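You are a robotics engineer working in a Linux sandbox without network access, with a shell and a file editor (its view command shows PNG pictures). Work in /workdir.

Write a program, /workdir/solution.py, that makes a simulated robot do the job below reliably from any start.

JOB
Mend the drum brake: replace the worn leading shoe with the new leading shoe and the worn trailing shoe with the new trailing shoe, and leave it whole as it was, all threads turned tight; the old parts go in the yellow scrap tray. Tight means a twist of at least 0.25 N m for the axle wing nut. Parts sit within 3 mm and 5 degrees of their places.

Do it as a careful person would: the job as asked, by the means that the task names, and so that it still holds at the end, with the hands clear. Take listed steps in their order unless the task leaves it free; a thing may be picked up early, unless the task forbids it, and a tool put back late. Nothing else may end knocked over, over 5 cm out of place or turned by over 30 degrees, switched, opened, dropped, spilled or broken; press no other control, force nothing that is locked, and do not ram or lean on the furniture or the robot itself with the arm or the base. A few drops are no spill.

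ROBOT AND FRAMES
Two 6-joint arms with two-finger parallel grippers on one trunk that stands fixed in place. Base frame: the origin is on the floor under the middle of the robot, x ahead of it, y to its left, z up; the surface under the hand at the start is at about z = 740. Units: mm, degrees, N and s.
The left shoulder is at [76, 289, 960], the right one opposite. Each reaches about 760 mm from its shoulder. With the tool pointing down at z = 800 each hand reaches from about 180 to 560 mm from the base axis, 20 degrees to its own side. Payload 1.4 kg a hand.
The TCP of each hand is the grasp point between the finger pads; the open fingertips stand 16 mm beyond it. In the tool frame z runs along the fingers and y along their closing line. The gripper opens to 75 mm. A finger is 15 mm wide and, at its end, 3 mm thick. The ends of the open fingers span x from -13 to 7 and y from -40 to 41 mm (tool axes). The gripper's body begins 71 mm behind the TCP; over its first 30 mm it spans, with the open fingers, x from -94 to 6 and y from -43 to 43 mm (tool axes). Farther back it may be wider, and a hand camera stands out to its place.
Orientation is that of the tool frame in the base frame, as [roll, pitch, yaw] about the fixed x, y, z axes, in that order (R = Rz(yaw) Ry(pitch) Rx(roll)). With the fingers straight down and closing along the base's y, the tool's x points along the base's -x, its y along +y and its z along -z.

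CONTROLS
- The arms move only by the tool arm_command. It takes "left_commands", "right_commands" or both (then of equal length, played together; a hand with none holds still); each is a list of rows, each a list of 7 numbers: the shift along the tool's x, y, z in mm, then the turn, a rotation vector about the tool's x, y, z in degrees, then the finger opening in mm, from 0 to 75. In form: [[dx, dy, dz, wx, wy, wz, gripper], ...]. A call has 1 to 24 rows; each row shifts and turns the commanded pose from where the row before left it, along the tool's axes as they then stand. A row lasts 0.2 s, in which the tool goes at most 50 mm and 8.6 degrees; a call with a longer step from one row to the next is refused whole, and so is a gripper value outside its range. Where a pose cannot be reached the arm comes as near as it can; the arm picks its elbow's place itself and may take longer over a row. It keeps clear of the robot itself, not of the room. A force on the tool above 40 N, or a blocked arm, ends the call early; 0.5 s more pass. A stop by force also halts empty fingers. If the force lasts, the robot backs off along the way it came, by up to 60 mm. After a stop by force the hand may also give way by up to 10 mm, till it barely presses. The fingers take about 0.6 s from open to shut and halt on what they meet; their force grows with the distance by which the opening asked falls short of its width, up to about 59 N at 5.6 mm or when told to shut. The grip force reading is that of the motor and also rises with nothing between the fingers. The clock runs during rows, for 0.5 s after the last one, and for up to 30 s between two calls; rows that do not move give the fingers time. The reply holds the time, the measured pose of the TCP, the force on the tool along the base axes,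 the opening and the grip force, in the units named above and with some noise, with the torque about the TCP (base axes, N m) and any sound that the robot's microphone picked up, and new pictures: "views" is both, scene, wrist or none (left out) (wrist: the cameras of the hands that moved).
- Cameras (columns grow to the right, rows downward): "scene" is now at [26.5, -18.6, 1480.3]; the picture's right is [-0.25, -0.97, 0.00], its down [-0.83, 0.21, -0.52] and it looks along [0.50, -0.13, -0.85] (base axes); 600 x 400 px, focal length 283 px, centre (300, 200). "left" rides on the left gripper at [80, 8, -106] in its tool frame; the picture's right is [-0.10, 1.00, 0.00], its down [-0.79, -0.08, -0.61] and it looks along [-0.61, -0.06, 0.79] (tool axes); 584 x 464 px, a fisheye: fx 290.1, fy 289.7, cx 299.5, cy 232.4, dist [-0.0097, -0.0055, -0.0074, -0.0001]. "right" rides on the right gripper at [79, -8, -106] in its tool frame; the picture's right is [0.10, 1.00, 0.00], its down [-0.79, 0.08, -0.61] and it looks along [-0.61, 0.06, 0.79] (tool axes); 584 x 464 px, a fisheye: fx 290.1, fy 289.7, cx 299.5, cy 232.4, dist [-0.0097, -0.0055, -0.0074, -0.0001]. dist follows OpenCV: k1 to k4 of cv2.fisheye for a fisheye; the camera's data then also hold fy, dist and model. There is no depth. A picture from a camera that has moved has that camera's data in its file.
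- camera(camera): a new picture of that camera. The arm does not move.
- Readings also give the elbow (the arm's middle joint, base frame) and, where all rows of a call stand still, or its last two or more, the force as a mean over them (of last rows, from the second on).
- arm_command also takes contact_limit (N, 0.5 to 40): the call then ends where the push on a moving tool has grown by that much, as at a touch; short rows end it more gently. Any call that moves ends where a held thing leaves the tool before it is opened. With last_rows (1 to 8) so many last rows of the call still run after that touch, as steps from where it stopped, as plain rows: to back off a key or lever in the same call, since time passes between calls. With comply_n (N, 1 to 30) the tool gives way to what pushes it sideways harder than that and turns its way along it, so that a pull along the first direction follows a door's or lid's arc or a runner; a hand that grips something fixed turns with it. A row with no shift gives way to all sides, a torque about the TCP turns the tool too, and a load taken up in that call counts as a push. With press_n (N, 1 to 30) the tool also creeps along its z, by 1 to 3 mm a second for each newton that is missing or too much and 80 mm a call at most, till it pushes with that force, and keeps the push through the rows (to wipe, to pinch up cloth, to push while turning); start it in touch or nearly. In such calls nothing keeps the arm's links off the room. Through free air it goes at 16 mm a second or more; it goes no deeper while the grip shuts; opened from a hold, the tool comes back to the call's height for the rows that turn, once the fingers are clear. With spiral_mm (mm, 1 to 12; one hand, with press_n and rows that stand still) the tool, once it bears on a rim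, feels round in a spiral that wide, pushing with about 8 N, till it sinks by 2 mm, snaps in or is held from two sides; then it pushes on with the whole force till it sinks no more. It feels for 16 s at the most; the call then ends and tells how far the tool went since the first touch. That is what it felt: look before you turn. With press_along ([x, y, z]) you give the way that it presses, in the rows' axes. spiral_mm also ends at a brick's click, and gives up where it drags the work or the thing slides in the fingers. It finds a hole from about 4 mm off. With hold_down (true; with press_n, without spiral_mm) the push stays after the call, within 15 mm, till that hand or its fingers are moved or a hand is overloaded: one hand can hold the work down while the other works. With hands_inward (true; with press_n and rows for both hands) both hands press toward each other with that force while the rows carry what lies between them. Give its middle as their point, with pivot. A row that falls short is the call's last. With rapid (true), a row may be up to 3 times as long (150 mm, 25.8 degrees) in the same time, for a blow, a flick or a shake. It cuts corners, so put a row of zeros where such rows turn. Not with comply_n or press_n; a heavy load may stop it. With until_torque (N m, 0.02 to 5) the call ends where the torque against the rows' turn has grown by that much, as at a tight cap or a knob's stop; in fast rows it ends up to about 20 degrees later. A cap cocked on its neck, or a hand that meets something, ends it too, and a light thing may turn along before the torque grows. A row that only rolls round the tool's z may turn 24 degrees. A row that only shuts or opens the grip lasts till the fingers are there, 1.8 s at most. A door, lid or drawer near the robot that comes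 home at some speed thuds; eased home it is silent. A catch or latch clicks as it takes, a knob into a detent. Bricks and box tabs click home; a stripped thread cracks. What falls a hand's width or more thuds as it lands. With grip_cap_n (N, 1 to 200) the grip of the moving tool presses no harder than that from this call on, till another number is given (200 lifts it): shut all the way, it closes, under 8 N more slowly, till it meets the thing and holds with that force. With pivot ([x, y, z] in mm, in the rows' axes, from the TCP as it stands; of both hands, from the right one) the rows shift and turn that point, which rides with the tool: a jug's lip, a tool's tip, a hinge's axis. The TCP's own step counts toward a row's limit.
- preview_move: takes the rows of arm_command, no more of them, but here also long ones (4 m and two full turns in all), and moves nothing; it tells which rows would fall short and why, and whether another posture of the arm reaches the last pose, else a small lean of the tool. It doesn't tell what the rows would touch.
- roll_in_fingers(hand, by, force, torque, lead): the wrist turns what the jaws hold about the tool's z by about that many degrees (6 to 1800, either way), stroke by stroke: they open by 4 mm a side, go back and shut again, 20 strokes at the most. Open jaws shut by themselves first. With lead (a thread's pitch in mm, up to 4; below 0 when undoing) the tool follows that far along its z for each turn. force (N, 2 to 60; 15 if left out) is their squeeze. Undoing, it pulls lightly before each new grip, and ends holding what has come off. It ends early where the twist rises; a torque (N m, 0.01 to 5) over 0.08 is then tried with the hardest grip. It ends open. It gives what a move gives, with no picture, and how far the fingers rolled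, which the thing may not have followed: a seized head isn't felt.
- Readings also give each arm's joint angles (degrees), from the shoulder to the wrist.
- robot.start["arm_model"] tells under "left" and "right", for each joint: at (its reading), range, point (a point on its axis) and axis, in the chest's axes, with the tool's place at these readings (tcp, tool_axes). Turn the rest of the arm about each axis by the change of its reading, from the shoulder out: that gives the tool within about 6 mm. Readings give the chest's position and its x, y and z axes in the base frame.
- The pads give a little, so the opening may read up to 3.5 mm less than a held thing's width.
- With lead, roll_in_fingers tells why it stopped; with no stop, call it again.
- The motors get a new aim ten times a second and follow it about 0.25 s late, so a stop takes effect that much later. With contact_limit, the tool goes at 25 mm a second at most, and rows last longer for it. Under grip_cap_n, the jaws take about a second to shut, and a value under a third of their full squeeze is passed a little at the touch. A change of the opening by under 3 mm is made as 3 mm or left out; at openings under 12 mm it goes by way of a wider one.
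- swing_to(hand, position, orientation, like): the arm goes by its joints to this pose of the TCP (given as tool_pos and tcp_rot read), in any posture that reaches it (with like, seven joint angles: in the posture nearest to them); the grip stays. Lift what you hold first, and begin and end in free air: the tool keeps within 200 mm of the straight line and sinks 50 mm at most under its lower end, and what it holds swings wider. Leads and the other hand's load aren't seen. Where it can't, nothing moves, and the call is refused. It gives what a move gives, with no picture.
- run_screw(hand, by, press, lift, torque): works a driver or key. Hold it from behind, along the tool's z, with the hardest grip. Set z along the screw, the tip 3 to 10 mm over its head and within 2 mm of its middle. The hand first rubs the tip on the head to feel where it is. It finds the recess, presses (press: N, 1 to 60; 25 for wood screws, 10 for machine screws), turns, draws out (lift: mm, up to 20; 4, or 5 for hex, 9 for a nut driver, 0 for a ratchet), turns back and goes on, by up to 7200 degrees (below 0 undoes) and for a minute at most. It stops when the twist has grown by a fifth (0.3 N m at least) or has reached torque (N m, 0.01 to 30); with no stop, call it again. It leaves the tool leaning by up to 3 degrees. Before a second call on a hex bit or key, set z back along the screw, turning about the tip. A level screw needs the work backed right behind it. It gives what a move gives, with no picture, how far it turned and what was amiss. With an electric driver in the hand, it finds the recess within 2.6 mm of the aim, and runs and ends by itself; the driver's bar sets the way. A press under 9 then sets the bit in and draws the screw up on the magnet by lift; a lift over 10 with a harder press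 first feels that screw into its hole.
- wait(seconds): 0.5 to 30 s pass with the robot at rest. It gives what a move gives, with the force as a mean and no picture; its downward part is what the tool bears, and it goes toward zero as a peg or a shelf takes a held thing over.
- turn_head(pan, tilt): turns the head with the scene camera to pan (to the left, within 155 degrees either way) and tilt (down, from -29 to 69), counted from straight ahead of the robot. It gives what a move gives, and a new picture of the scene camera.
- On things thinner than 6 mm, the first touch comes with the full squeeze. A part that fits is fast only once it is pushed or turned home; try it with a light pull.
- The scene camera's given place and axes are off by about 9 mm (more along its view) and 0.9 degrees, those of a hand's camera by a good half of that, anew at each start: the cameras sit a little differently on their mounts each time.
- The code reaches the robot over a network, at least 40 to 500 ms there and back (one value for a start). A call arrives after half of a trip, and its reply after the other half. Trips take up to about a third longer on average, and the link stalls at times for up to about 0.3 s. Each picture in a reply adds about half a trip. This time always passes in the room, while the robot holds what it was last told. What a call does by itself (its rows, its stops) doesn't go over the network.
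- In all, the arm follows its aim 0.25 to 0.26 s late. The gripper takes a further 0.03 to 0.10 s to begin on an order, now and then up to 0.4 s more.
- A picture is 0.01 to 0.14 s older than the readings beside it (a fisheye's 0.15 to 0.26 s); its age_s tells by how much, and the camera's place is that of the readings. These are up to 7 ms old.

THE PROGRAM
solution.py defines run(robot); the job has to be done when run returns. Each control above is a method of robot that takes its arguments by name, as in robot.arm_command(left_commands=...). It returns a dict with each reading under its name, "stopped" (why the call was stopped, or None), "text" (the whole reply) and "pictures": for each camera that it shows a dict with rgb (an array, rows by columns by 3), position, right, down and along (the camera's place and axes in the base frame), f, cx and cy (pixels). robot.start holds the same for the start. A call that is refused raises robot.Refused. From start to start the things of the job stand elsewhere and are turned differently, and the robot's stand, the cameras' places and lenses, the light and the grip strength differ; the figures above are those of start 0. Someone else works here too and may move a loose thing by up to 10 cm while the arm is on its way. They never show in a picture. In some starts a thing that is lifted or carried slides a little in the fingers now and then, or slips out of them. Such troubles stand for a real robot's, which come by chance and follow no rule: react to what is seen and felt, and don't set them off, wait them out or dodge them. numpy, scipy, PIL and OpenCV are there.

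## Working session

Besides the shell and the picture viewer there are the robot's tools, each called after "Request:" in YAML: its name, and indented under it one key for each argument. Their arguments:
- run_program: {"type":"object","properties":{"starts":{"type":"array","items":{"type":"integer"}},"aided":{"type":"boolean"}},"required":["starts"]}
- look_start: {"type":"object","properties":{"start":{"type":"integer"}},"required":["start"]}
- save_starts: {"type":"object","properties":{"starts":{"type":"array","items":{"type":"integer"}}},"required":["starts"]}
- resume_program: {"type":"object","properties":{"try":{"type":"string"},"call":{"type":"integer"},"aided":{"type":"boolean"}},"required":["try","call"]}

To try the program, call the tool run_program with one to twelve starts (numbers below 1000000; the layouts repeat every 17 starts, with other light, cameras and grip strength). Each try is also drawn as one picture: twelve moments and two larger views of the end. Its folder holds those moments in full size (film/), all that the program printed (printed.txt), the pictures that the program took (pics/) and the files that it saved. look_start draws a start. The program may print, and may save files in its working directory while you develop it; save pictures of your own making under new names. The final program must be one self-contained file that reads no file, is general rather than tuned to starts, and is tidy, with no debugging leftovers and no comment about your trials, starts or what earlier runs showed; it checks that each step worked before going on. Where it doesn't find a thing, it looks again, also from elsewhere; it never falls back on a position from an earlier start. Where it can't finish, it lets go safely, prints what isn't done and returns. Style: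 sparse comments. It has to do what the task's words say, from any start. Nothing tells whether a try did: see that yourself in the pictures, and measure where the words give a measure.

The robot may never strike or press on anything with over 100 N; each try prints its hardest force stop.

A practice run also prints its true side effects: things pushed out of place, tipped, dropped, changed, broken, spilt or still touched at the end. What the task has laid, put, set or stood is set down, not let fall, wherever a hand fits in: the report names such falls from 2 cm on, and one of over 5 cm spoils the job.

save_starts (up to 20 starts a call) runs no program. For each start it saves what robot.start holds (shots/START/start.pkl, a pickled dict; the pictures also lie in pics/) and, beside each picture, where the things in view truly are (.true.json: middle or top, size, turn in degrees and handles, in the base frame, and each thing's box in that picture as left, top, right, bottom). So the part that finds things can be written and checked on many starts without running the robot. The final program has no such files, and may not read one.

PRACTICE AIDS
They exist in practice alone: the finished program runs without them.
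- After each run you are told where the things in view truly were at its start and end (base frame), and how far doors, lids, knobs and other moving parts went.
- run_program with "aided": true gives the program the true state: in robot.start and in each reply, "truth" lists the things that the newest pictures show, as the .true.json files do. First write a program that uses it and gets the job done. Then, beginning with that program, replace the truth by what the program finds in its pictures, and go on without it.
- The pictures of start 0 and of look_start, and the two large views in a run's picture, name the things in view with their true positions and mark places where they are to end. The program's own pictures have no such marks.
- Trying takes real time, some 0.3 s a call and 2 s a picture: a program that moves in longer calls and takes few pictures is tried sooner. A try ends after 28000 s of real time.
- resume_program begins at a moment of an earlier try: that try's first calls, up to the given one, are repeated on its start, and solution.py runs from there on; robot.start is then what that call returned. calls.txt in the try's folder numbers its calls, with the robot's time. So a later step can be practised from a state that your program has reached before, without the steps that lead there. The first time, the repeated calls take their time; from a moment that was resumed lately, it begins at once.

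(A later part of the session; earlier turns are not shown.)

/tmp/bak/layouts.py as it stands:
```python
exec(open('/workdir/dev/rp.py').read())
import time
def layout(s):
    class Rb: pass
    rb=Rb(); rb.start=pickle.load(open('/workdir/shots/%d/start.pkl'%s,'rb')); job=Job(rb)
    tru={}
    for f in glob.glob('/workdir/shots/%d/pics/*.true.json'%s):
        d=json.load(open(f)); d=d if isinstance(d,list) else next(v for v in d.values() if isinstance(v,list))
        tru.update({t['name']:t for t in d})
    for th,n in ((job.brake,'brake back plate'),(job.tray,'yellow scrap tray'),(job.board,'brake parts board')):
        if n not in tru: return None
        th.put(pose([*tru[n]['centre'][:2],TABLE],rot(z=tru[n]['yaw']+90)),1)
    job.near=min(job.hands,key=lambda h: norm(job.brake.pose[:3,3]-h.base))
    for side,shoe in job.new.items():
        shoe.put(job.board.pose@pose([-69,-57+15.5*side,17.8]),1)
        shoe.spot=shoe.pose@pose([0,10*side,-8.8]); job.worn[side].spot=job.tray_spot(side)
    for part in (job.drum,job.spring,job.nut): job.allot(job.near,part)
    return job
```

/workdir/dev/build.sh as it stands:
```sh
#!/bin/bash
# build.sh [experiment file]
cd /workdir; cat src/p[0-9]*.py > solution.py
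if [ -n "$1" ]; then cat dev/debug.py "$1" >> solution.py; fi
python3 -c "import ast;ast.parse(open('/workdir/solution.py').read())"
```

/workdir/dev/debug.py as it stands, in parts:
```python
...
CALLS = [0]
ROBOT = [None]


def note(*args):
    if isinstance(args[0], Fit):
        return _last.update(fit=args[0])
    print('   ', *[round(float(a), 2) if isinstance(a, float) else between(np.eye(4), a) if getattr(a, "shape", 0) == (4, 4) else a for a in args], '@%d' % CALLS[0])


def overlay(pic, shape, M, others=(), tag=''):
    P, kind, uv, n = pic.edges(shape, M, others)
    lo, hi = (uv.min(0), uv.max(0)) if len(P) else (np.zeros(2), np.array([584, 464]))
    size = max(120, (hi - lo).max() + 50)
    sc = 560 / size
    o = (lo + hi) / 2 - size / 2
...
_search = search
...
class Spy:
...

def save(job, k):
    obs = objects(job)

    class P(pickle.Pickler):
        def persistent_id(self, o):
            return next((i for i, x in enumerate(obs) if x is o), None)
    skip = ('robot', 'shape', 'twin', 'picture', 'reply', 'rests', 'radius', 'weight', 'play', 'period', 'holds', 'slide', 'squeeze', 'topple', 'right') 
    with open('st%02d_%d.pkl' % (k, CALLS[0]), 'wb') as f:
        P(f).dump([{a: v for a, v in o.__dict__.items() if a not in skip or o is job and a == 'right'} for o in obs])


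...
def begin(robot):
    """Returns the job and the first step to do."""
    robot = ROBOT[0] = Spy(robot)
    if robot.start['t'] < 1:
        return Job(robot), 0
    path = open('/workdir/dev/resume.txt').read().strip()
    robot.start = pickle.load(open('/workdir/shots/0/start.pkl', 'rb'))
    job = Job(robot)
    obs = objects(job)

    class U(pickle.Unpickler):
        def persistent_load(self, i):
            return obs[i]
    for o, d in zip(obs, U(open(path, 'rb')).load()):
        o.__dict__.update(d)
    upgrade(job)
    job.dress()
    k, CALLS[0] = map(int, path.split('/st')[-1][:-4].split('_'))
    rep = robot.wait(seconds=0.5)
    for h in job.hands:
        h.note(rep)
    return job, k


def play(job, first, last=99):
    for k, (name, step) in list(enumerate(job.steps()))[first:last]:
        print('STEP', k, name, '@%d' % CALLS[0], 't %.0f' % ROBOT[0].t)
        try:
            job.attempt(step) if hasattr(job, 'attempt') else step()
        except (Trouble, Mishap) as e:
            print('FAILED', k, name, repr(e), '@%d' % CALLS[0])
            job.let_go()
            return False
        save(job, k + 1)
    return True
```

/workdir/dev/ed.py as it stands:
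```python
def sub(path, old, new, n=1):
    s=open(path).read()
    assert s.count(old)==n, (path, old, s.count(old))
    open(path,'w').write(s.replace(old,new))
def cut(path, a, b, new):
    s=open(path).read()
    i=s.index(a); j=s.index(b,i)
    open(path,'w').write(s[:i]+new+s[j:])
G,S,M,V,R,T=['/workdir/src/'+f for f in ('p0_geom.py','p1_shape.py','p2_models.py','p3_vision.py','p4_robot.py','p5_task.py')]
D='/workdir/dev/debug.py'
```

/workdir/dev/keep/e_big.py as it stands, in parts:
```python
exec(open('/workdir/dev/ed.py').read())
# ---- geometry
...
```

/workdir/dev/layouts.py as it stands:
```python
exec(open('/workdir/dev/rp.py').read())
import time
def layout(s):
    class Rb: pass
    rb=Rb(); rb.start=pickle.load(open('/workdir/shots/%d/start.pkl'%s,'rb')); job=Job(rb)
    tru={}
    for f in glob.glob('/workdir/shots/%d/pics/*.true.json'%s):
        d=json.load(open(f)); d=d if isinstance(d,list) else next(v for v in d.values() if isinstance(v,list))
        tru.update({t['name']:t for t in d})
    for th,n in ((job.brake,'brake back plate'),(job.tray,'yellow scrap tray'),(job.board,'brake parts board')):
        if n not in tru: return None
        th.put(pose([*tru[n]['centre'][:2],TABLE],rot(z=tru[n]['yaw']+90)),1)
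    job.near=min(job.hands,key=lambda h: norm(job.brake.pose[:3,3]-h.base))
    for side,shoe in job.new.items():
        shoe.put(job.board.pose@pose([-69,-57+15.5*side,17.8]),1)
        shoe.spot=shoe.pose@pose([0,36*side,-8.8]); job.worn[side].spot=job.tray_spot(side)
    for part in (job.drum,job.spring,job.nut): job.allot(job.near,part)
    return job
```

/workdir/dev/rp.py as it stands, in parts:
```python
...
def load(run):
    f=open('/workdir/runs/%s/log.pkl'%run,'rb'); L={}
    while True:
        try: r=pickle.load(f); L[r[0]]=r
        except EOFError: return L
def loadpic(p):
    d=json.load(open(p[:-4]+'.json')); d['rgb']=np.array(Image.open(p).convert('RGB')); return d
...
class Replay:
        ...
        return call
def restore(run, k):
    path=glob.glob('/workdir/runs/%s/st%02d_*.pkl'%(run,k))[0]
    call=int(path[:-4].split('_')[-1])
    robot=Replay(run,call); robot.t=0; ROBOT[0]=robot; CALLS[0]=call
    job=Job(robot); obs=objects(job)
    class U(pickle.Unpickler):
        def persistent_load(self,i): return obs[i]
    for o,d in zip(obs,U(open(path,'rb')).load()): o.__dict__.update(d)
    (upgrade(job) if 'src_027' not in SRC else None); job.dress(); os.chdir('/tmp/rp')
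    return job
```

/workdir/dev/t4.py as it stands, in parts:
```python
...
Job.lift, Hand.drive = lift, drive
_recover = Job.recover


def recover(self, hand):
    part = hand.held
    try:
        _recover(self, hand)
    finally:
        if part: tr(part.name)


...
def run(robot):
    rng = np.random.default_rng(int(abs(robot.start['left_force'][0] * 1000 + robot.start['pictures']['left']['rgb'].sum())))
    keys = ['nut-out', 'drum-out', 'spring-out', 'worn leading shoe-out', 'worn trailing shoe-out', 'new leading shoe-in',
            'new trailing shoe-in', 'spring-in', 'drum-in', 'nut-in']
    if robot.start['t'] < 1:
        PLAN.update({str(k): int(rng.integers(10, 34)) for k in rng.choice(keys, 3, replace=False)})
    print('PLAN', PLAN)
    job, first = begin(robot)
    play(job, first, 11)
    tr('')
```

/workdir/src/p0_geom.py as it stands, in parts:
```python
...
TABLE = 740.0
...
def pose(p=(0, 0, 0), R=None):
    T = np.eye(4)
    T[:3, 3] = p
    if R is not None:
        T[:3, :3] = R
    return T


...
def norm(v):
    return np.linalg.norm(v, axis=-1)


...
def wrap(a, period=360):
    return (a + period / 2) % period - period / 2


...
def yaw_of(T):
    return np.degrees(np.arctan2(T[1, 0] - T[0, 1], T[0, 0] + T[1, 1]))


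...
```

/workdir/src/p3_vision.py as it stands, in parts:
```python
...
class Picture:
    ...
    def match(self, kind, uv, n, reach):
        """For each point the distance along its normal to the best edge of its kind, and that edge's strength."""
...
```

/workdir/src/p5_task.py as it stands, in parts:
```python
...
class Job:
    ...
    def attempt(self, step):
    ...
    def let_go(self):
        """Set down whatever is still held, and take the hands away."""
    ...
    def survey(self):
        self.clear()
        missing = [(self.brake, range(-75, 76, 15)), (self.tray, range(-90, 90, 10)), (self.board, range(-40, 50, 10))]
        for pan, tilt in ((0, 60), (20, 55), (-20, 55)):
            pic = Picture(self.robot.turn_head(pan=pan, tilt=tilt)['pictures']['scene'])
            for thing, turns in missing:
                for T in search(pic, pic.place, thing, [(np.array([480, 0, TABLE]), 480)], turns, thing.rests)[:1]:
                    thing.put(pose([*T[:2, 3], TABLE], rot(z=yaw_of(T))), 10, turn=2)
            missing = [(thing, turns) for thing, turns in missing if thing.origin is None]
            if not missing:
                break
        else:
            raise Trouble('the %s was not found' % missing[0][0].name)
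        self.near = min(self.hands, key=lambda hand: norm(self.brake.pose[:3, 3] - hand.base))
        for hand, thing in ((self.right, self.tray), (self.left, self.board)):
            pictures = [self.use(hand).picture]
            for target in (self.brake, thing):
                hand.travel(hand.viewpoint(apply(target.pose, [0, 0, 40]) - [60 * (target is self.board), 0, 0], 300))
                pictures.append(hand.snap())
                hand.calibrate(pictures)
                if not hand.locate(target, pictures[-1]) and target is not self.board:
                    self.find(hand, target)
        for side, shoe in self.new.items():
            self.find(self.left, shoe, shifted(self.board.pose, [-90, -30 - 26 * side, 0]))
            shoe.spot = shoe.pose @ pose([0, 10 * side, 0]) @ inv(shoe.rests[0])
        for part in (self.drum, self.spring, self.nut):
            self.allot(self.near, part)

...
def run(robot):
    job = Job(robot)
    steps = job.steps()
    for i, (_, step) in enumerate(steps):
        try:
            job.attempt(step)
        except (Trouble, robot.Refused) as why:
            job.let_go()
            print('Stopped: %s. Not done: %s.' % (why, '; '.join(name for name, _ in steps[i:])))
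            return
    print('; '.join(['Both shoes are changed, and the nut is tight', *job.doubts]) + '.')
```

```bash
cd /workdir; cat > /tmp/e4.py <<'EOF'
exec(open('/workdir/dev/ed.py').read())
sub(D,"ROBOT = [None]\n","""ROBOT = [None]
import builtins
QUIET = [False]


def print(*a, **kw):
    line = ' '.join(map(str, a))
    if QUIET[0]:
        with open('notes.txt', 'a') as f:
            f.write(line + '\\n')
    if not QUIET[0] or any(w in line for w in ('FAILED', 'Stopped', 'Both shoes', 'Traceback')):
        builtins.print(line, **kw)
""")
sub(D,"    robot = ROBOT[0] = Spy(robot)\n","    robot = ROBOT[0] = Spy(robot)\n    QUIET[0] = True\n")
sub(D,"""            job.let_go()
            return False
""","""            job.let_go()
            return False
        except Exception:
            print(traceback.format_exc())
            return False
""")
sub(D,"""def save(job, k):
    obs""","""def save(job, k):
    obs""")
sub(D,"""            job.attempt(step) if hasattr(job, 'attempt') else step()
""","""            STEP[0] = k
            job.attempt(step)
""")
sub(D,"def play(job","""STEP = [0]
_recover0 = Job.recover


def _recover(self, hand):
    save(self, STEP[0], 'mi')
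    return _recover0(self, hand)


Job.recover = _recover


def play(job""")
sub(D,"def save(job, k):","def save(job, k, tag='st'):")
sub(D,"open('st%02d_%d.pkl' % (k, CALLS[0]), 'wb')","open('%s%02d_%d.pkl' % (tag, k, CALLS[0]), 'wb')")
sub(D,"path.split('/st')[-1][:-4].split('_'))","path.split('/')[-1][2:-4].split('_'))")
sub(D,"""        h.note(rep)
    return job, k""","""        h.note(rep)
    if '/mi' in path:
        STEP[0] = k
        try:
            job.recover(job.active)
        except Mishap as e:
            print('MISHAP in first recovery', e)
    return job, k""")
t='/workdir/dev/t4.py'
sub(t,"_recover = Job.recover\n","_recover1 = Job.recover\n")
sub(t,"        _recover(self, hand)\n","        _recover1(self, hand)\n")
sub(t,"""    keys = ['nut-out', 'drum-out', 'spring-out', 'worn leading shoe-out', 'worn trailing shoe-out', 'new leading shoe-in',
            'new trailing shoe-in', 'spring-in', 'drum-in', 'nut-in']
""","""    keys = ['nut-out', 'drum-out', 'spring-out', 'worn leading shoe-out', 'worn trailing shoe-out', 'new leading shoe-in',
            'new trailing shoe-in', 'spring-in', 'drum-in', 'nut-in']
    odds = np.array([2, .5, 2, 1, 1, 1.5, 1.5, 2, .5, 2])
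""")
sub(t,"rng.choice(keys, 3, replace=False)","rng.choice(keys, 4, replace=False, p=odds / odds.sum())")
sub(t,"rng.integers(10, 34)","rng.integers(10, 30)")
sub('/workdir/dev/rp.py',"def restore(run, k):\n    path=glob.glob('/workdir/runs/%s/st%02d_*.pkl'%(run,k))[0]","def restore(run, k):\n    path=glob.glob('/workdir/runs/%s/%s.pkl'%(run,'st%02d_*'%k if isinstance(k,int) else 'mi*_'+k))[0]")
EOF
python3 /tmp/e4.py; cat dev/sum.sh; dev/build.sh dev/t4.py; cat > /tmp/s3.py <<'EOF'
exec(open('/workdir/dev/layouts.py').read())
def note(*a): pass
for s in eval(sys.argv[1]):
    job=layout(s); st=pickle.load(open('/workdir/shots/%d/start.pkl'%s,'rb')); pic=Picture(st['pictures']['scene']); out=[]
    for thing,turns in [(job.brake, range(-75, 76, 15)), (job.tray, range(-90, 90, 10)), (job.board, range(-40, 50, 10))]:
        r=_search(pic, pic.place, thing, [(np.array([480, 0, TABLE]), 480)], turns, thing.rests)
        out.append([(round(norm((T-thing.pose)[:2,3])),round(wrap(yaw_of(T)-yaw_of(thing.pose),thing.period))) for T in r])
    print(s,out,flush=True)
EOF
export OMP_NUM_THREADS=1 OPENBLAS_NUM_THREADS=1; (python3 /tmp/s3.py "range(8)" > /tmp/a.txt 2>&1 &) ; time python3 /tmp/s3.py "range(8,17)"; cat /tmp/a.txt
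```

```text
#!/bin/bash
# short digest of a run's printed.txt
for d in "$@"; do echo "=== $d $(grep -E ' cal ' $d/printed.txt | awk '{printf "%s ",$3}')"; grep -E "STEP|!!|MISHAP|FAILED|MISS|NOTHELD|NONE|height|stray|place [^0]|place 0 [^0]|seat|slide|Trace|Error|search .*@[0-9]{3}" $d/printed.txt | grep -v "torque grew" | sed "s/arm_command {'stopped': 'stopped in//; s/; the commanded pose.*//; s/, approached as far as the arm can//; s/^\(STEP [0-9]*\) .*@\([0-9]*\).*/\1@\2/; s/ @[0-9]*$//" | cut -c1-130 | sed 's/^ *//' | uniq | head -${N:-70} | tr '\n' ';' | sed 's/  */ /g; s/\[ /[/g; s/height /h/g; s/slide /sl/g; s/STEP /|/g'; echo; awk '/ sup /{for(i=1;i<=NF;i++) if($i=="sup" && $(i+1)<0.6) printf "%s:%s %s %s %s; ", $1,$3,$4,$(i+1),$NF}' $d/printed.txt; echo; done
8 [[(9, -1)], [(7, -2)], [(2, -1)]]
9 [[(9, 1)], [(496, 67)], [(16, 0)]]
10 [[(15, -2)], [(17, -2)], [(17, -1)]]
11 [[(8, 1)], [(512, -35)], [(3, 0)]]
12 [[(17, 1)], [(15, 88)], [(11, 0)]]
13 [[(9, 0)], [(5, 0)], [(11, 0)]]
14 [[(3, 0)], [(4, -1), (483, -62)], [(8, -1)]]
15 [[(22, 0)], [(20, 1)], [(17, 0)]]
16 [[(24, 0)], [], []]
0 [[(3, 1)], [], [(11, 0)]]
1 [[(30, -2)], [(26, 0), (662, 74)], [(20, 0)]]
2 [[(4, 0)], [], [(8, 0)]]
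3 [[(17, -1)], [(12, -2)], []]
4 [[(2, 0)], [], [(6, 0)]]
5 [[(6, -1)], [], [(10, -1)]]
6 [[(5, 1)], [], [(5, 0)]]
7 [[(19, 1)], [], []]
real	0m44.763s
user	0m43.857s
sys	0m0.644s
```

```bash
cd /workdir; cat > /tmp/s3.py <<'EOF'
exec(open('/workdir/dev/layouts.py').read())
def note(*a):
    if a[0]=='fits': OUT.append([(x[0],x[1]) for x in a[1][:2]])
runs=sorted(r for r in os.listdir('/workdir/runs') if int(r[:3])>=22 and os.path.exists('/workdir/runs/%s/log.pkl'%r) and glob.glob('/workdir/runs/%s/st01_*'%r))
for run in runs[int(sys.argv[1])::2]:
    s=int(run.split('start')[1].split('_')[0])%17
    job=layout(s); rp=Replay(run,0); c=next(c for c in rp.L if rp.L[c][1]=='turn_head'); pic=Picture(loadpic(rp.files[c])); out=[]; OUT=[]
    for thing,turns in [(job.brake, range(-75, 76, 15)), (job.tray, range(-90, 90, 10)), (job.board, range(-40, 50, 10))]:
        r=_search(pic, pic.place, thing, [(np.array([480, 0, TABLE]), 480)], turns, thing.rests)
        out.append([(round(norm((T-thing.pose)[:2,3])),round(wrap(yaw_of(T)-yaw_of(thing.pose),thing.period))) for T in r])
    print(run[-3:],s,str(out).replace(' ',''),str(OUT).replace(' ',''),flush=True)
EOF
export OMP_NUM_THREADS=1 OPENBLAS_NUM_THREADS=1; (python3 /tmp/s3.py 0 > /tmp/a.txt 2>&1 &) ; time python3 /tmp/s3.py 1; sleep 8; cat /tmp/a.txt
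```

```text
rt8 8 [[(6,0)],[(4,-1)],[(3,-1)]] [[(0.71,0.72),(0.33,0.15)],[(1.0,0.96),(0.57,0.49)],[(0.74,0.72),(0.45,0.31)]]
rt4 4 [[(5,0)],[(9,0)],[(8,0)]] [[(0.72,0.72),(0.29,0.24)],[(0.87,0.69),(0.53,0.47)],[(1.0,0.97),(0.37,0.26)]]
104 2 [[(17,1)],[(12,0),(518,-76)],[(18,0)]] [[(0.73,0.74),(0.35,0.22)],[(0.99,0.96),(0.63,0.58)],[(0.77,0.74),(0.4,0.25)]]
107 5 [[(21,1)],[(19,0),(470,78)],[(29,1)]] [[(0.75,0.7),(0.27,0.2)],[(1.0,0.93),(0.79,0.63)],[(0.77,0.72),(0.45,0.37)]]
111 9 [[(26,0)],[(23,0)],[(20,0)]] [[(0.71,0.72)],[(0.88,0.72),(0.5,0.4)],[(0.85,0.74),(0.26,0.13)]]
209 5 [[(12,0)],[(14,0),(498,80)],[(3,0)]] [[(0.74,0.72),(0.29,0.17)],[(1.0,0.94),(0.67,0.56)],[(0.75,0.69),(0.46,0.4)]]
211 7 [[(7,0)],[(9,-1)],[(5,0)]] [[(0.76,0.76),(0.23,0.16)],[(0.92,0.87),(0.54,0.48)],[(1.0,0.97),(0.39,0.27)]]
214 10 [[(12,0)],[(11,-2),(551,-7)],[(15,-1)]] [[(0.73,0.7)],[(0.99,0.92),(0.78,0.68)],[(0.86,0.82),(0.34,0.27)]]
216 12 [[(9,1)],[(7,1)],[(20,1)]] [[(0.73,0.73),(0.29,0.24)],[(1.0,0.96),(0.58,0.49)],[(0.8,0.73),(0.35,0.29)]]
218 14 [[(4,-1)],[(8,-1),(529,31)],[(10,-1)]] [[(0.72,0.69),(0.29,0.21)],[(0.99,0.96),(0.62,0.45)],[(0.95,0.92),(0.34,0.26)]]
220 16 [[(4,1)],[(3,-1)],[(10,0)]] [[(0.71,0.65),(0.23,0.18)],[(1.0,0.96),(0.56,0.45)],[(0.8,0.74),(0.41,0.32)]]
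301 12 [[(5,0)],[(4,0),(540,26)],[(3,0)]] [[(0.74,0.77)],[(1.0,0.96),(0.62,0.48)],[(0.86,0.73),(0.36,0.29)]]
303 14 [[(3,0)],[(6,-1),(596,34),(490,-59)],[(8,-1)]] [[(0.77,0.72),(0.41,0.3)],[(1.0,0.96),(0.78,0.58)],[(1.0,0.97),(0.35,0.28)]]
305 16 [[(2,-1)],[(6,-2),(454,12)],[(7,-1)]] [[(0.75,0.77),(0.3,0.24)],[(1.0,0.96),(0.62,0.43)],[(0.88,0.73),(0.4,0.32)]]
307 1 [[(21,0)],[(26,0)],[(19,0)]] [[(0.73,0.72)],[(1.0,0.95),(0.59,0.45)],[(1.0,0.97),(0.36,0.32)]]
rt3 3 [[(17,-1)],[(11,-1)],[(11,-1)]] [[(0.71,0.72),(0.26,0.16)],[(0.98,0.93),(0.51,0.42)],[(0.91,0.8),(0.36,0.28)]]
rt1 1 [[(27,-2)],[(24,0)],[(20,0)]] [[(0.73,0.71)],[(0.93,0.82),(0.53,0.45)],[(0.95,0.94)]]
102 0 [[(9,0)],[(4,0),(517,29)],[(6,0)]] [[(0.73,0.71),(0.32,0.16)],[(0.94,0.89),(0.62,0.41)],[(0.9,0.8),(0.37,0.29)]]
105 3 [[(15,-1)],[(17,-1)],[(14,-1)]] [[(0.71,0.69),(0.21,0.19)],[(0.97,0.91),(0.52,0.43)],[(0.89,0.73),(0.38,0.32)]]
109 7 [[(11,0)],[(15,1),(572,6)],[(2,0)]] [[(0.74,0.75),(0.28,0.19)],[(0.92,0.87),(0.74,0.44)],[(1.0,0.97),(0.36,0.23)]]
206 2 [[(30,1)],[(31,0)],[(41,1)]] [[(0.75,0.72),(0.25,0.2)],[(1.0,0.96),(0.58,0.47)],[(0.8,0.78),(0.33,0.26)]]
210 6 [[(11,1)],[(12,0),(529,14)],[(19,0)]] [[(0.73,0.72),(0.33,0.24)],[(1.0,0.96),(0.7,0.65)],[(0.79,0.74),(0.37,0.34)]]
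212 8 [[(10,0)],[(13,-1)],[(17,-1)]] [[(0.72,0.7),(0.25,0.21)],[(1.0,0.96),(0.56,0.5)],[(0.73,0.7),(0.48,0.3)]]
215 11 [[(22,1)],[(23,-1)],[(21,-1)]] [[(0.75,0.69)],[(1.0,0.93),(0.54,0.48)],[(0.73,0.7),(0.35,0.3)]]
217 13 [[(7,0)],[(11,0)],[(13,-1)]] [[(0.76,0.7)],[(0.96,0.87),(0.53,0.44)],[(0.95,0.93),(0.33,0.26)]]
219 15 [[(12,-1)],[(10,0)],[(5,0)]] [[(0.68,0.65)],[(0.89,0.76),(0.45,0.35)],[(0.94,0.87),(0.31,0.26)]]
300 11 [[(23,0)],[(26,-1),(489,-36)],[(28,-1)]] [[(0.75,0.74),(0.28,0.22)],[(1.0,0.94),(0.65,0.57)],[(0.89,0.83),(0.35,0.33)]]
302 13 [[(26,-1)],[(24,-1),(590,-26)],[(29,-1)]] [[(0.73,0.74),(0.34,0.25)],[(1.0,0.95),(0.74,0.53)],[(1.0,0.97),(0.35,0.3)]]
304 15 [[(22,0)],[(23,0)],[(13,0)]] [[(0.69,0.71),(0.25,0.2)],[(1.0,0.94),(0.52,0.47)],[(1.0,0.97),(0.33,0.27)]]
306 0 [[(5,0)],[(4,-1)],[(7,-1)]] [[(0.69,0.65)],[(1.0,0.96),(0.5,0.39)],[(1.0,0.97),(0.4,0.29)]]
real	1m17.543s
user	1m16.112s
sys	0m0.733s
```

Request:
run_program:
  starts: [310,311,312,313,314,315]
  aided: true

```text
start 310: the simulator could not run this start; take another

start 311: the program ran to its end; ended at 1775 s after 795 calls; force stops 1, the hardest at 40 N; side effects: br worn0 was dropped, not set down; picture: runs/032_start311/film.png
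truly, at the start (base frame, mm): brake back plate middle [492.0, 64.0, 798.0], turned -85.0 degrees; new leading shoe middle [479.0, 266.0, 758.0], turned -90.0 degrees; new trailing shoe middle [479.0, 349.0, 758.0], turned 90.0 degrees; brake drum middle [492.0, 64.0, 807.0], turned -85.0 degrees; axle wing nut middle [492.0, 64.0, 849.0], turned -85.0 degrees; tray top [536.0, -204.0, 744.0], turned -78.0 degrees; yellow scrap tray middle [536.0, -204.0, 757.0], turned -78.0 degrees; brake parts board middle [549.0, 362.0, 749.0], turned -90.0 degrees
truly, at the end (base frame, mm): brake back plate middle [494.0, 64.0, 798.0], turned -85.0 degrees; new leading shoe middle [505.0, 163.0, 756.0], turned 108.0 degrees; new trailing shoe middle [479.0, 349.0, 758.0], turned 90.0 degrees; red horseshoe spring middle [345.0, 184.0, 742.0], turned -112.0 degrees; brake drum middle [320.0, 55.0, 770.0], turned -100.0 degrees; axle wing nut middle [345.0, 303.0, 752.0], turned 1.0 degrees; worn leading shoe middle [546.0, -248.0, 753.0], turned -78.0 degrees; worn trailing shoe middle [492.0, 90.0, 785.0], turned 95.0 degrees; tray top [536.0, -204.0, 744.0], turned -78.0 degrees; brake parts board middle [549.0, 362.0, 749.0], turned -90.0 degrees; yellow scrap tray middle [536.0, -204.0, 757.0], turned -78.0 degrees
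PLAN {'worn leading shoe-out': 23, 'new leading shoe-in': 18, 'nut-out': 17, 'drum-out': 11}
FAILED 5 fit the new leading shoe Trouble(Blocked('the left hand is held up')) @792

start 312: the simulator could not run this start; take another

start 313: the program ran to its end; ended at 589 s after 207 calls; force stops 0; side effects: none; picture: runs/032_start313/film.png
truly, at the start (base frame, mm): brake back plate middle [512.0, -91.0, 798.0], turned -103.0 degrees; new leading shoe middle [482.0, 114.0, 758.0], turned -89.0 degrees; new trailing shoe middle [480.0, 196.0, 758.0], turned 91.0 degrees; brake drum middle [512.0, -91.0, 807.0], turned -103.0 degrees; axle wing nut middle [512.0, -91.0, 849.0], turned -103.0 degrees; tray top [487.0, -315.0, 744.0], turned -91.0 degrees; yellow scrap tray middle [487.0, -315.0, 757.0], turned -91.0 degrees; brake parts board middle [550.0, 211.0, 749.0], turned -89.0 degrees
truly, at the end (base frame, mm): brake back plate middle [512.0, -91.0, 798.0], turned -103.0 degrees; new leading shoe middle [482.0, 114.0, 758.0], turned -89.0 degrees; new trailing shoe middle [480.0, 196.0, 758.0], turned 91.0 degrees; brake drum middle [512.0, -91.0, 807.0], turned -103.0 degrees; axle wing nut middle [338.0, -152.0, 752.0], turned 37.0 degrees; tray top [487.0, -315.0, 744.0], turned -91.0 degrees; yellow scrap tray middle [487.0, -315.0, 757.0], turned -91.0 degrees; brake parts board middle [550.0, 211.0, 749.0], turned -89.0 degrees
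PLAN {'spring-in': 20, 'nut-out': 11, 'spring-out': 10, 'new leading shoe-in': 25}
FAILED 1 take off the nut Trouble('the nut cannot be picked up') @205

start 314: the simulator could not run this start; take another

start 315: the program ran to its end; ended at 1678 s after 649 calls; force stops 0; side effects: br worn1 was dropped, not set down; picture: runs/032_start315/film.png
truly, at the start (base frame, mm): brake back plate middle [514.0, 13.0, 798.0], turned -88.0 degrees; new leading shoe middle [475.0, 196.0, 758.0], turned -90.0 degrees; new trailing shoe middle [475.0, 278.0, 758.0], turned 90.0 degrees; brake drum middle [514.0, 13.0, 807.0], turned -88.0 degrees; axle wing nut middle [514.0, 13.0, 849.0], turned -88.0 degrees; tray top [542.0, -283.0, 744.0], turned -66.0 degrees; brake parts board middle [545.0, 292.0, 749.0], turned -90.0 degrees; yellow scrap tray middle [542.0, -283.0, 757.0], turned -66.0 degrees
truly, at the end (base frame, mm): brake back plate middle [506.0, 20.0, 798.0], turned -85.0 degrees; new leading shoe middle [516.0, -17.0, 785.0], turned -67.0 degrees; new trailing shoe middle [509.0, 56.0, 785.0], turned 79.0 degrees; red horseshoe spring middle [511.0, 9.0, 785.0], turned -69.0 degrees; brake drum middle [342.0, 14.0, 770.0], turned -101.0 degrees; axle wing nut middle [335.0, 231.0, 752.0], turned -14.0 degrees; worn leading shoe middle [554.0, -321.0, 753.0], turned -66.0 degrees; worn trailing shoe middle [526.0, -250.0, 753.0], turned 114.0 degrees; tray top [542.0, -283.0, 744.0], turned -66.0 degrees; yellow scrap tray middle [542.0, -283.0, 757.0], turned -66.0 degrees; brake parts board middle [545.0, 292.0, 749.0], turned -90.0 degrees
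PLAN {'nut-out': 28, 'nut-in': 15, 'worn trailing shoe-out': 21, 'spring-in': 28}
FAILED 8 refit the spring Trouble(Mishap('the grip on the spring is wrong')) @647
```

```bash
cd /workdir; ls runs | tail -6; cat > dev/n.sh <<'EOF'
#!/bin/bash
# n.sh run from to : the notes between two calls, compact
awk -v a=$2 -v b=${3:-99999} '{ if (match($0,/@[0-9]+/)) c=substr($0,RSTART+1,RLENGTH-1)+0; if (c>=a && c<=b) print }' /workdir/runs/$1/notes.txt | sed "s/array//g; s/np.float64//g; s/np.int64//g; s/arm_command {'stopped': 'stopped in//; s/; the commanded pose.*//; s/  */ /g; s/\[ /[/g; s/(\[/[/g; s/\])/]/g; s/\.,/,/g; s/ sh [0-9.]*//" | grep -v "^ turn \|^ lean\|^ width\|^ search" | cut -c1-${W:-200}
EOF
chmod +x dev/n.sh; dev/n.sh 032_start313 150
```

```text
032_start310
032_start311
032_start312
032_start313
032_start314
032_start315
 27 r see brake sup 0.72 d [-0.4 0.8 0. 0.1 0.1 0.1] at [510.7 -90. -0. ] [-0.1 -0.1 -12.6] @152
 28 r meas nut sup 0.75 d [-0.1 0.1 0.4 0.1 -0.1 -0.9] @152
 pull 0.4 @156
 pull 10.4 @166
 29 r held nut sup 0.73 d [0.3 0.2 -0.4 -1. -0.4 0.7] at [509.5 -91.5 124.3] [-1.6 0.7 -108.6] @169
 place 0 [343. -270. 752.1] 20 5 @169
 !! call 170 arm_command {'heard': 'thud'}
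 INJECT nut-out [380.6 -230.6 149.1] @170
 MISHAP injected @171
 fits [(0.81, 0.52, [441, -70, 748.], 151), (0.68, 0.51, [430, -221, 741.], 96), (0.61, 0.43, [474, -154, 746.], 90)] @177
 fits [(0.66, 0.59, [440, -82, 759.], 5), (0.58, 0.5, [445, -97, 762.], 95), (0.56, 0.41, [445, -51, 757.], 94)] @181
 30 r see nut sup 0.66 d [1.5 -1.8 -5.5 -0.7 -0.3 0.1] at [440.1 -82.7 12. ] [-4.5 -4.5 90.9] @181
 truth axle wing nut [409.0, -200.0, 752.0] yaw 26.0 tilt 0 [740.0, 764.0]
 stray 9 6 11 1 59.5 to 0 @181
 31 r MISS nut sup 0.48 d [-0.5 0.9 -0.3 -0.1 0.4 -0.2] at [440.1 -82.7 12. ] [-4.5 -4.5 90.9] @184
 fits [(0.65, 0.55, [409, -205, 749.], 0), (0.67, 0.52, [437, -91, 757.], 3), (0.6, 0.47, [547, -68, 798.], 88), (0.51, 0.51, [458, -55, 750.], 90), (0.53, 0.46, [483, -130, 752.], 128)] @187
 fits [(0.74, 0.35, [463, -213, 736.], 5), (0.53, 0.4, [423, -229, 746.], 90)] @191
 fits [(0.61, 0.51, [445, -67, 764.], 76), (0.56, 0.5, [444, -90, 756.], 87)] @195
 32 r MISS nut sup 0.60 d [0.7 -1.4 -0.2 0. -0.1 -0.1] at [434.1 -66.2 18.2] [-64.2 54.9 -81.6] @195
 fits [(0.79, 0.62, [345, -155, 730.], 12), (0.7, 0.52, [452, -46, 746.], 127), (0.61, 0.53, [480, -128, 751.], 88), (0.62, 0.52, [443, -96, 755.], 83), (0.53, 0.4, [424, -233, 747.], 89)] @198
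 fits [(0.66, 0.59, [448, -66, 754.], 128), (0.61, 0.51, [439, -83, 770.], 123)] @202
 33 r see nut sup 0.65 d [-1.5 3.4 5. 0.4 0.3 -0.3] at [435. -65.5 26.7] [-92.7 101.3 -52. ] @202
 MISHAP the nut was not where it had been @202
FAILED 1 take off the nut Trouble('the nut cannot be picked up') @205
 truth brake back plate [512.0, -91.0, 798.0] yaw -103.0 tilt 0 [740.0, 856.0]
 truth new leading shoe [482.0, 114.0, 758.0] yaw -89.0 tilt 0 [749.0, 767.0]
 truth new trailing shoe [480.0, 196.0, 758.0] yaw 91.0 tilt 180 [749.0, 767.0]
 truth brake drum [512.0, -91.0, 807.0] yaw -103.0 tilt 0 [777.0, 837.0]
 truth axle wing nut [338.0, -152.0, 752.0] yaw 37.0 tilt 0 [740.0, 764.0]
 truth yellow scrap tray [487.0, -315.0, 757.0] yaw -91.0 tilt 0 [740.0, 775.0]
 truth brake parts board [550.0, 211.0, 749.0] yaw -89.0 tilt 0 [740.0, 759.0]
 truth drum brake leaflet [815.0, -73.0, 873.0] yaw -90.0 tilt 0 [740.0, 1005.0]
```

```bash
cd /workdir; dev/n.sh 032_start311 280 480
```

```text
 51 l see new leading shoe sup 0.91 d [0.3 -0.8 -2.2 -0. 0.1 -0.2] at [483.2 287.2 17.7] [0.4 0. -0.7] @283
 52 l see new leading shoe sup 0.91 d [-1.3 0.1 1. -0.1 -0.2 0.1] at [482.9 287.3 17.7] [0.3 0.1 -0.7] @287
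 53 l held new leading shoe sup 0.92 d [1.5 -0.9 1.3 1.6 -0.6 -1.5] at [483.2 285.7 45. ] [1.9 -0.3 -2.3] @295
 slide [-2.4 0.4 -2.5 1. -0.4 -1.8] @295
 !! call 296 arm_command {'heard': 'thud'}
 INJECT new leading shoe-in [495.3 53.7 165.8] @296
 MISHAP injected @297
 54 l see brake sup 0.65 d [-0.2 1. 0.7 0.4 0.4 -0.1] at [494.1 57.9 0. ] [-0.1 0. 4.2] @303
 55 l meas new leading shoe sup 0.24 d [-2. -3.4 3.2 -9.9 -1.4 6.9] @303
 seat None @303
 fits [(0.92, 0.89, [494, 157, 755.], 166), (0.82, 0.75, [491, 82, 785.], 179), (0.78, 0.36, [423, 58, 791.], 95), (0.56, 0.46, [528, 75, 756.], 4), (0.51, 0.38, [456, 94, 809.], 87)] @306
 fits [(0.9, 0.89, [493, 160, 754.], 167), (0.4, 0.31, [541, 161, 743.], 80), (0.37, 0.31, [492, 139, 754.], 5), (0.37, 0.31, [508, 121, 773.], 94)] @310
 56 l see new leading shoe sup 0.89 d [0. 0. -0.2 -0.7 0.1 -0. ] at [492.8 133.8 19.5] [167.1 -1.9 6.8] @310
 truth new leading shoe [491.0, 165.0, 754.0] yaw 89.0 tilt 166 [736.0, 773.0]
 stray 43 166 43 -146 20.3 to 64 @310
 57 l see new leading shoe sup 0.90 d [-0.2 -0.2 -0.3 0.1 -0.5 -0.5] at [492.8 133.8 19.5] [167. -1.6 6.4] @315
 58 l see new leading shoe sup 0.90 d [-1. -0.1 -1.2 -0.5 0.4 0.2] at [492.7 133.9 19.5] [166.8 -1.8 6.5] @318
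 59 l held new leading shoe sup 0.91 d [-0.8 1.7 2.3 3.9 4.1 3.4] at [491.1 132.5 41.9] [170.6 -6.2 12.8] @325
 place 72 [485.6 249.8 808. ] 68 -38 @325
 60 l held new leading shoe sup 0.75 d [1.1 -0.1 -0.2 -2.2 3.5 0.1] at [495.8 270. 101.8] [42.4 60. 2.2] @331
 fits [(0.94, 0.94, [502, 157, 752.], 163), (0.82, 0.75, [484, 344, 756.], 179), (0.51, 0.37, [520, 65, 771.], 2), (0.4, 0.34, [482, 91, 774.], 94), (0.39, 0.35, [459, 84, 763.], 93)] @338
 fits [(0.9, 0.9, [503, 157, 754.], 164), (0.34, 0.26, [533, 113, 739.], 3)] @342
 61 l see new leading shoe sup 0.91 d [0.8 0. 1.7 -0.7 -0.2 0. ] at [508.7 132.7 23.2] [162. 18.5 -0.3] @342
 MISHAP the new leading shoe did not lie right @342
 stray 52 163 40 -131 20.3 to 60 @345
 62 l see new leading shoe sup 0.92 d [-0.7 -0.2 -0.5 0.2 -0.3 -0.2] at [508.5 132.9 23.2] [162.1 18.7 -0.5] @349
 63 l see new leading shoe sup 0.86 d [-0.8 0.4 0.2 -0.1 0.2 0.1] at [508.6 132.7 23.3] [161.9 18.8 -0.5] @352
 MISHAP the grip on the new leading shoe is wrong @355
 stray 52 163 40 -130 20.3 to 60 @358
 64 l see new leading shoe sup 0.66 d [6.3 2. 0.2 -0.1 0.4 -0.1] at [508.3 132.6 23.3] [162. 18.7 -0.7] @363
 65 l see new leading shoe sup 0.67 d [0.8 -0.2 0.4 0. -0.2 -0.1] at [508.3 132.6 23.3] [162. 18.7 -0.7] @366
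 MISHAP the grip on the new leading shoe is wrong @375
 stray 51 163 40 -131 20.3 to 60 @378
 66 l see new leading shoe sup 0.70 d [0. -0.5 1.7 0. -0. -0.5] at [508.3 132.7 23.3] [162. 18.7 -0.7] @382
 67 l see new leading shoe sup 0.77 d [0.5 -0.8 0.9 -0.2 0.3 -0.7] at [508.4 132.7 23.3] [162. 18.7 -0.6] @391
 68 l see new leading shoe sup 0.85 d [-0.2 0.1 -0.1 -0.3 0.1 -0.6] at [508.4 132.6 23.3] [161.9 18.8 -0.6] @400
 69 l see new leading shoe sup 0.83 d [0.1 0.4 0.1 -0.1 0.1 -0.3] at [508.4 132.6 23.3] [161.9 18.8 -0.6] @409
 MISHAP the left hand is held up @423
 stray 52 163 40 -130 20.3 to 60 @426
 70 l see new leading shoe sup 0.81 d [0. 0.2 -1.4 0. -0.1 -0.5] at [508.3 132.6 23.3] [161.9 18.8 -0.7] @430
 71 l see new leading shoe sup 0.87 d [-0.4 0. 0.1 0. 0. -0.1] at [508.3 132.6 23.3] [161.9 18.8 -0.7] @439
 72 l see new leading shoe sup 0.87 d [-0.2 0.2 0.1 0. -0.1 -0.1] at [508.3 132.6 23.3] [161.9 18.8 -0.7] @448
 73 l see new leading shoe sup 0.84 d [0. 0.1 -0.1 -0. -0.1 0. ] at [508.3 132.6 23.3] [161.9 18.8 -0.7] @457
 MISHAP the left hand is held up @472
 stray 52 163 40 -130 20.3 to 60 @475
 74 l see new leading shoe sup 0.91 d [-0.2 0.7 -1.3 0. -0.1 -0.1] at [508.3 132.6 23.3] [161.9 18.8 -0.8] @479
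```

```bash
cd /workdir; cat dev/mont.py; cat > dev/pics.py <<'EOF'
import sys,subprocess
exec(open('/workdir/dev/rp.py').read())
run=sys.argv[1]; rp=Replay(run,0)
fs=[rp.files[int(c)] if c.isdigit() else '/workdir/runs/%s/%s.jpg'%(run,c) for c in sys.argv[4:]]
ims=[]
for f,c in zip(fs,sys.argv[4:]):
    im=cv2.imread(f)
    if c.isdigit(): im=np.clip(im[::-1,::-1]*(200/max(np.percentile(im,97),60)),0,255).astype(np.uint8).copy(); cv2.putText(im,c,(5,20),0,0.7,(0,255,255),2)
    im=cv2.copyMakeBorder(im,0,max(0,560-im.shape[0]) if not all(a.isdigit() for a in sys.argv[4:]) else 0,0,584-im.shape[1],0)
    ims.append(im)
n=int(sys.argv[2]); ims+=[ims[0]*0]*(-len(ims)%n)
im=np.vstack([np.hstack(ims[i:i+n]) for i in range(0,len(ims),n)]); s=float(sys.argv[3])
cv2.imwrite('/tmp/o.png',cv2.resize(im,None,fx=s,fy=s,interpolation=cv2.INTER_AREA))
EOF
python3 dev/pics.py 032_start311 3 0.85 318 325 331 338 342 352; sed -n 326,340p runs/032_start311/calls.txt | cut -c1-200
```

```text
import sys, cv2, numpy as np
# mont.py out cols scale rot files...
out, cols, sc, rot = sys.argv[1], int(sys.argv[2]), float(sys.argv[3]), int(sys.argv[4])
ims=[]
for f in sys.argv[5:]:
    crop=None
    if '@' in f: f,crop=f.split('@'); crop=[int(x) for x in crop.split(',')]
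    im=cv2.imread(f)
    if crop: im=im[crop[1]:crop[3],crop[0]:crop[2]]
    if rot: im=im[::-1,::-1]
    im=cv2.resize(im,None,fx=sc,fy=sc,interpolation=cv2.INTER_CUBIC if sc>1 else cv2.INTER_AREA)
    cv2.putText(im,'/'.join(f.split('/')[-3::2])[-28:],(4,14),0,0.45,(0,255,255),1)
    ims.append(im)
H=max(i.shape[0] for i in ims);W=max(i.shape[1] for i in ims)
ims=[cv2.copyMakeBorder(i,0,H-i.shape[0],0,W-i.shape[1],0) for i in ims]
while len(ims)%cols: ims.append(ims[0]*0)
cv2.imwrite(out,np.vstack([np.hstack(ims[i:i+cols]) for i in range(0,len(ims),cols)]))
326 871.6 s arm_command
327 874.7 s arm_command
328 877.5 s arm_command
329 879.2 s arm_command
330 880.6 s wait
331 880.9 s camera
332 885.3 s arm_command
333 887.0 s arm_command
334 888.2 s arm_command
335 892.1 s arm_command
336 897.2 s arm_command
337 898.5 s wait
338 898.8 s camera
339 930.9 s arm_command
340 932.9 s arm_command
```

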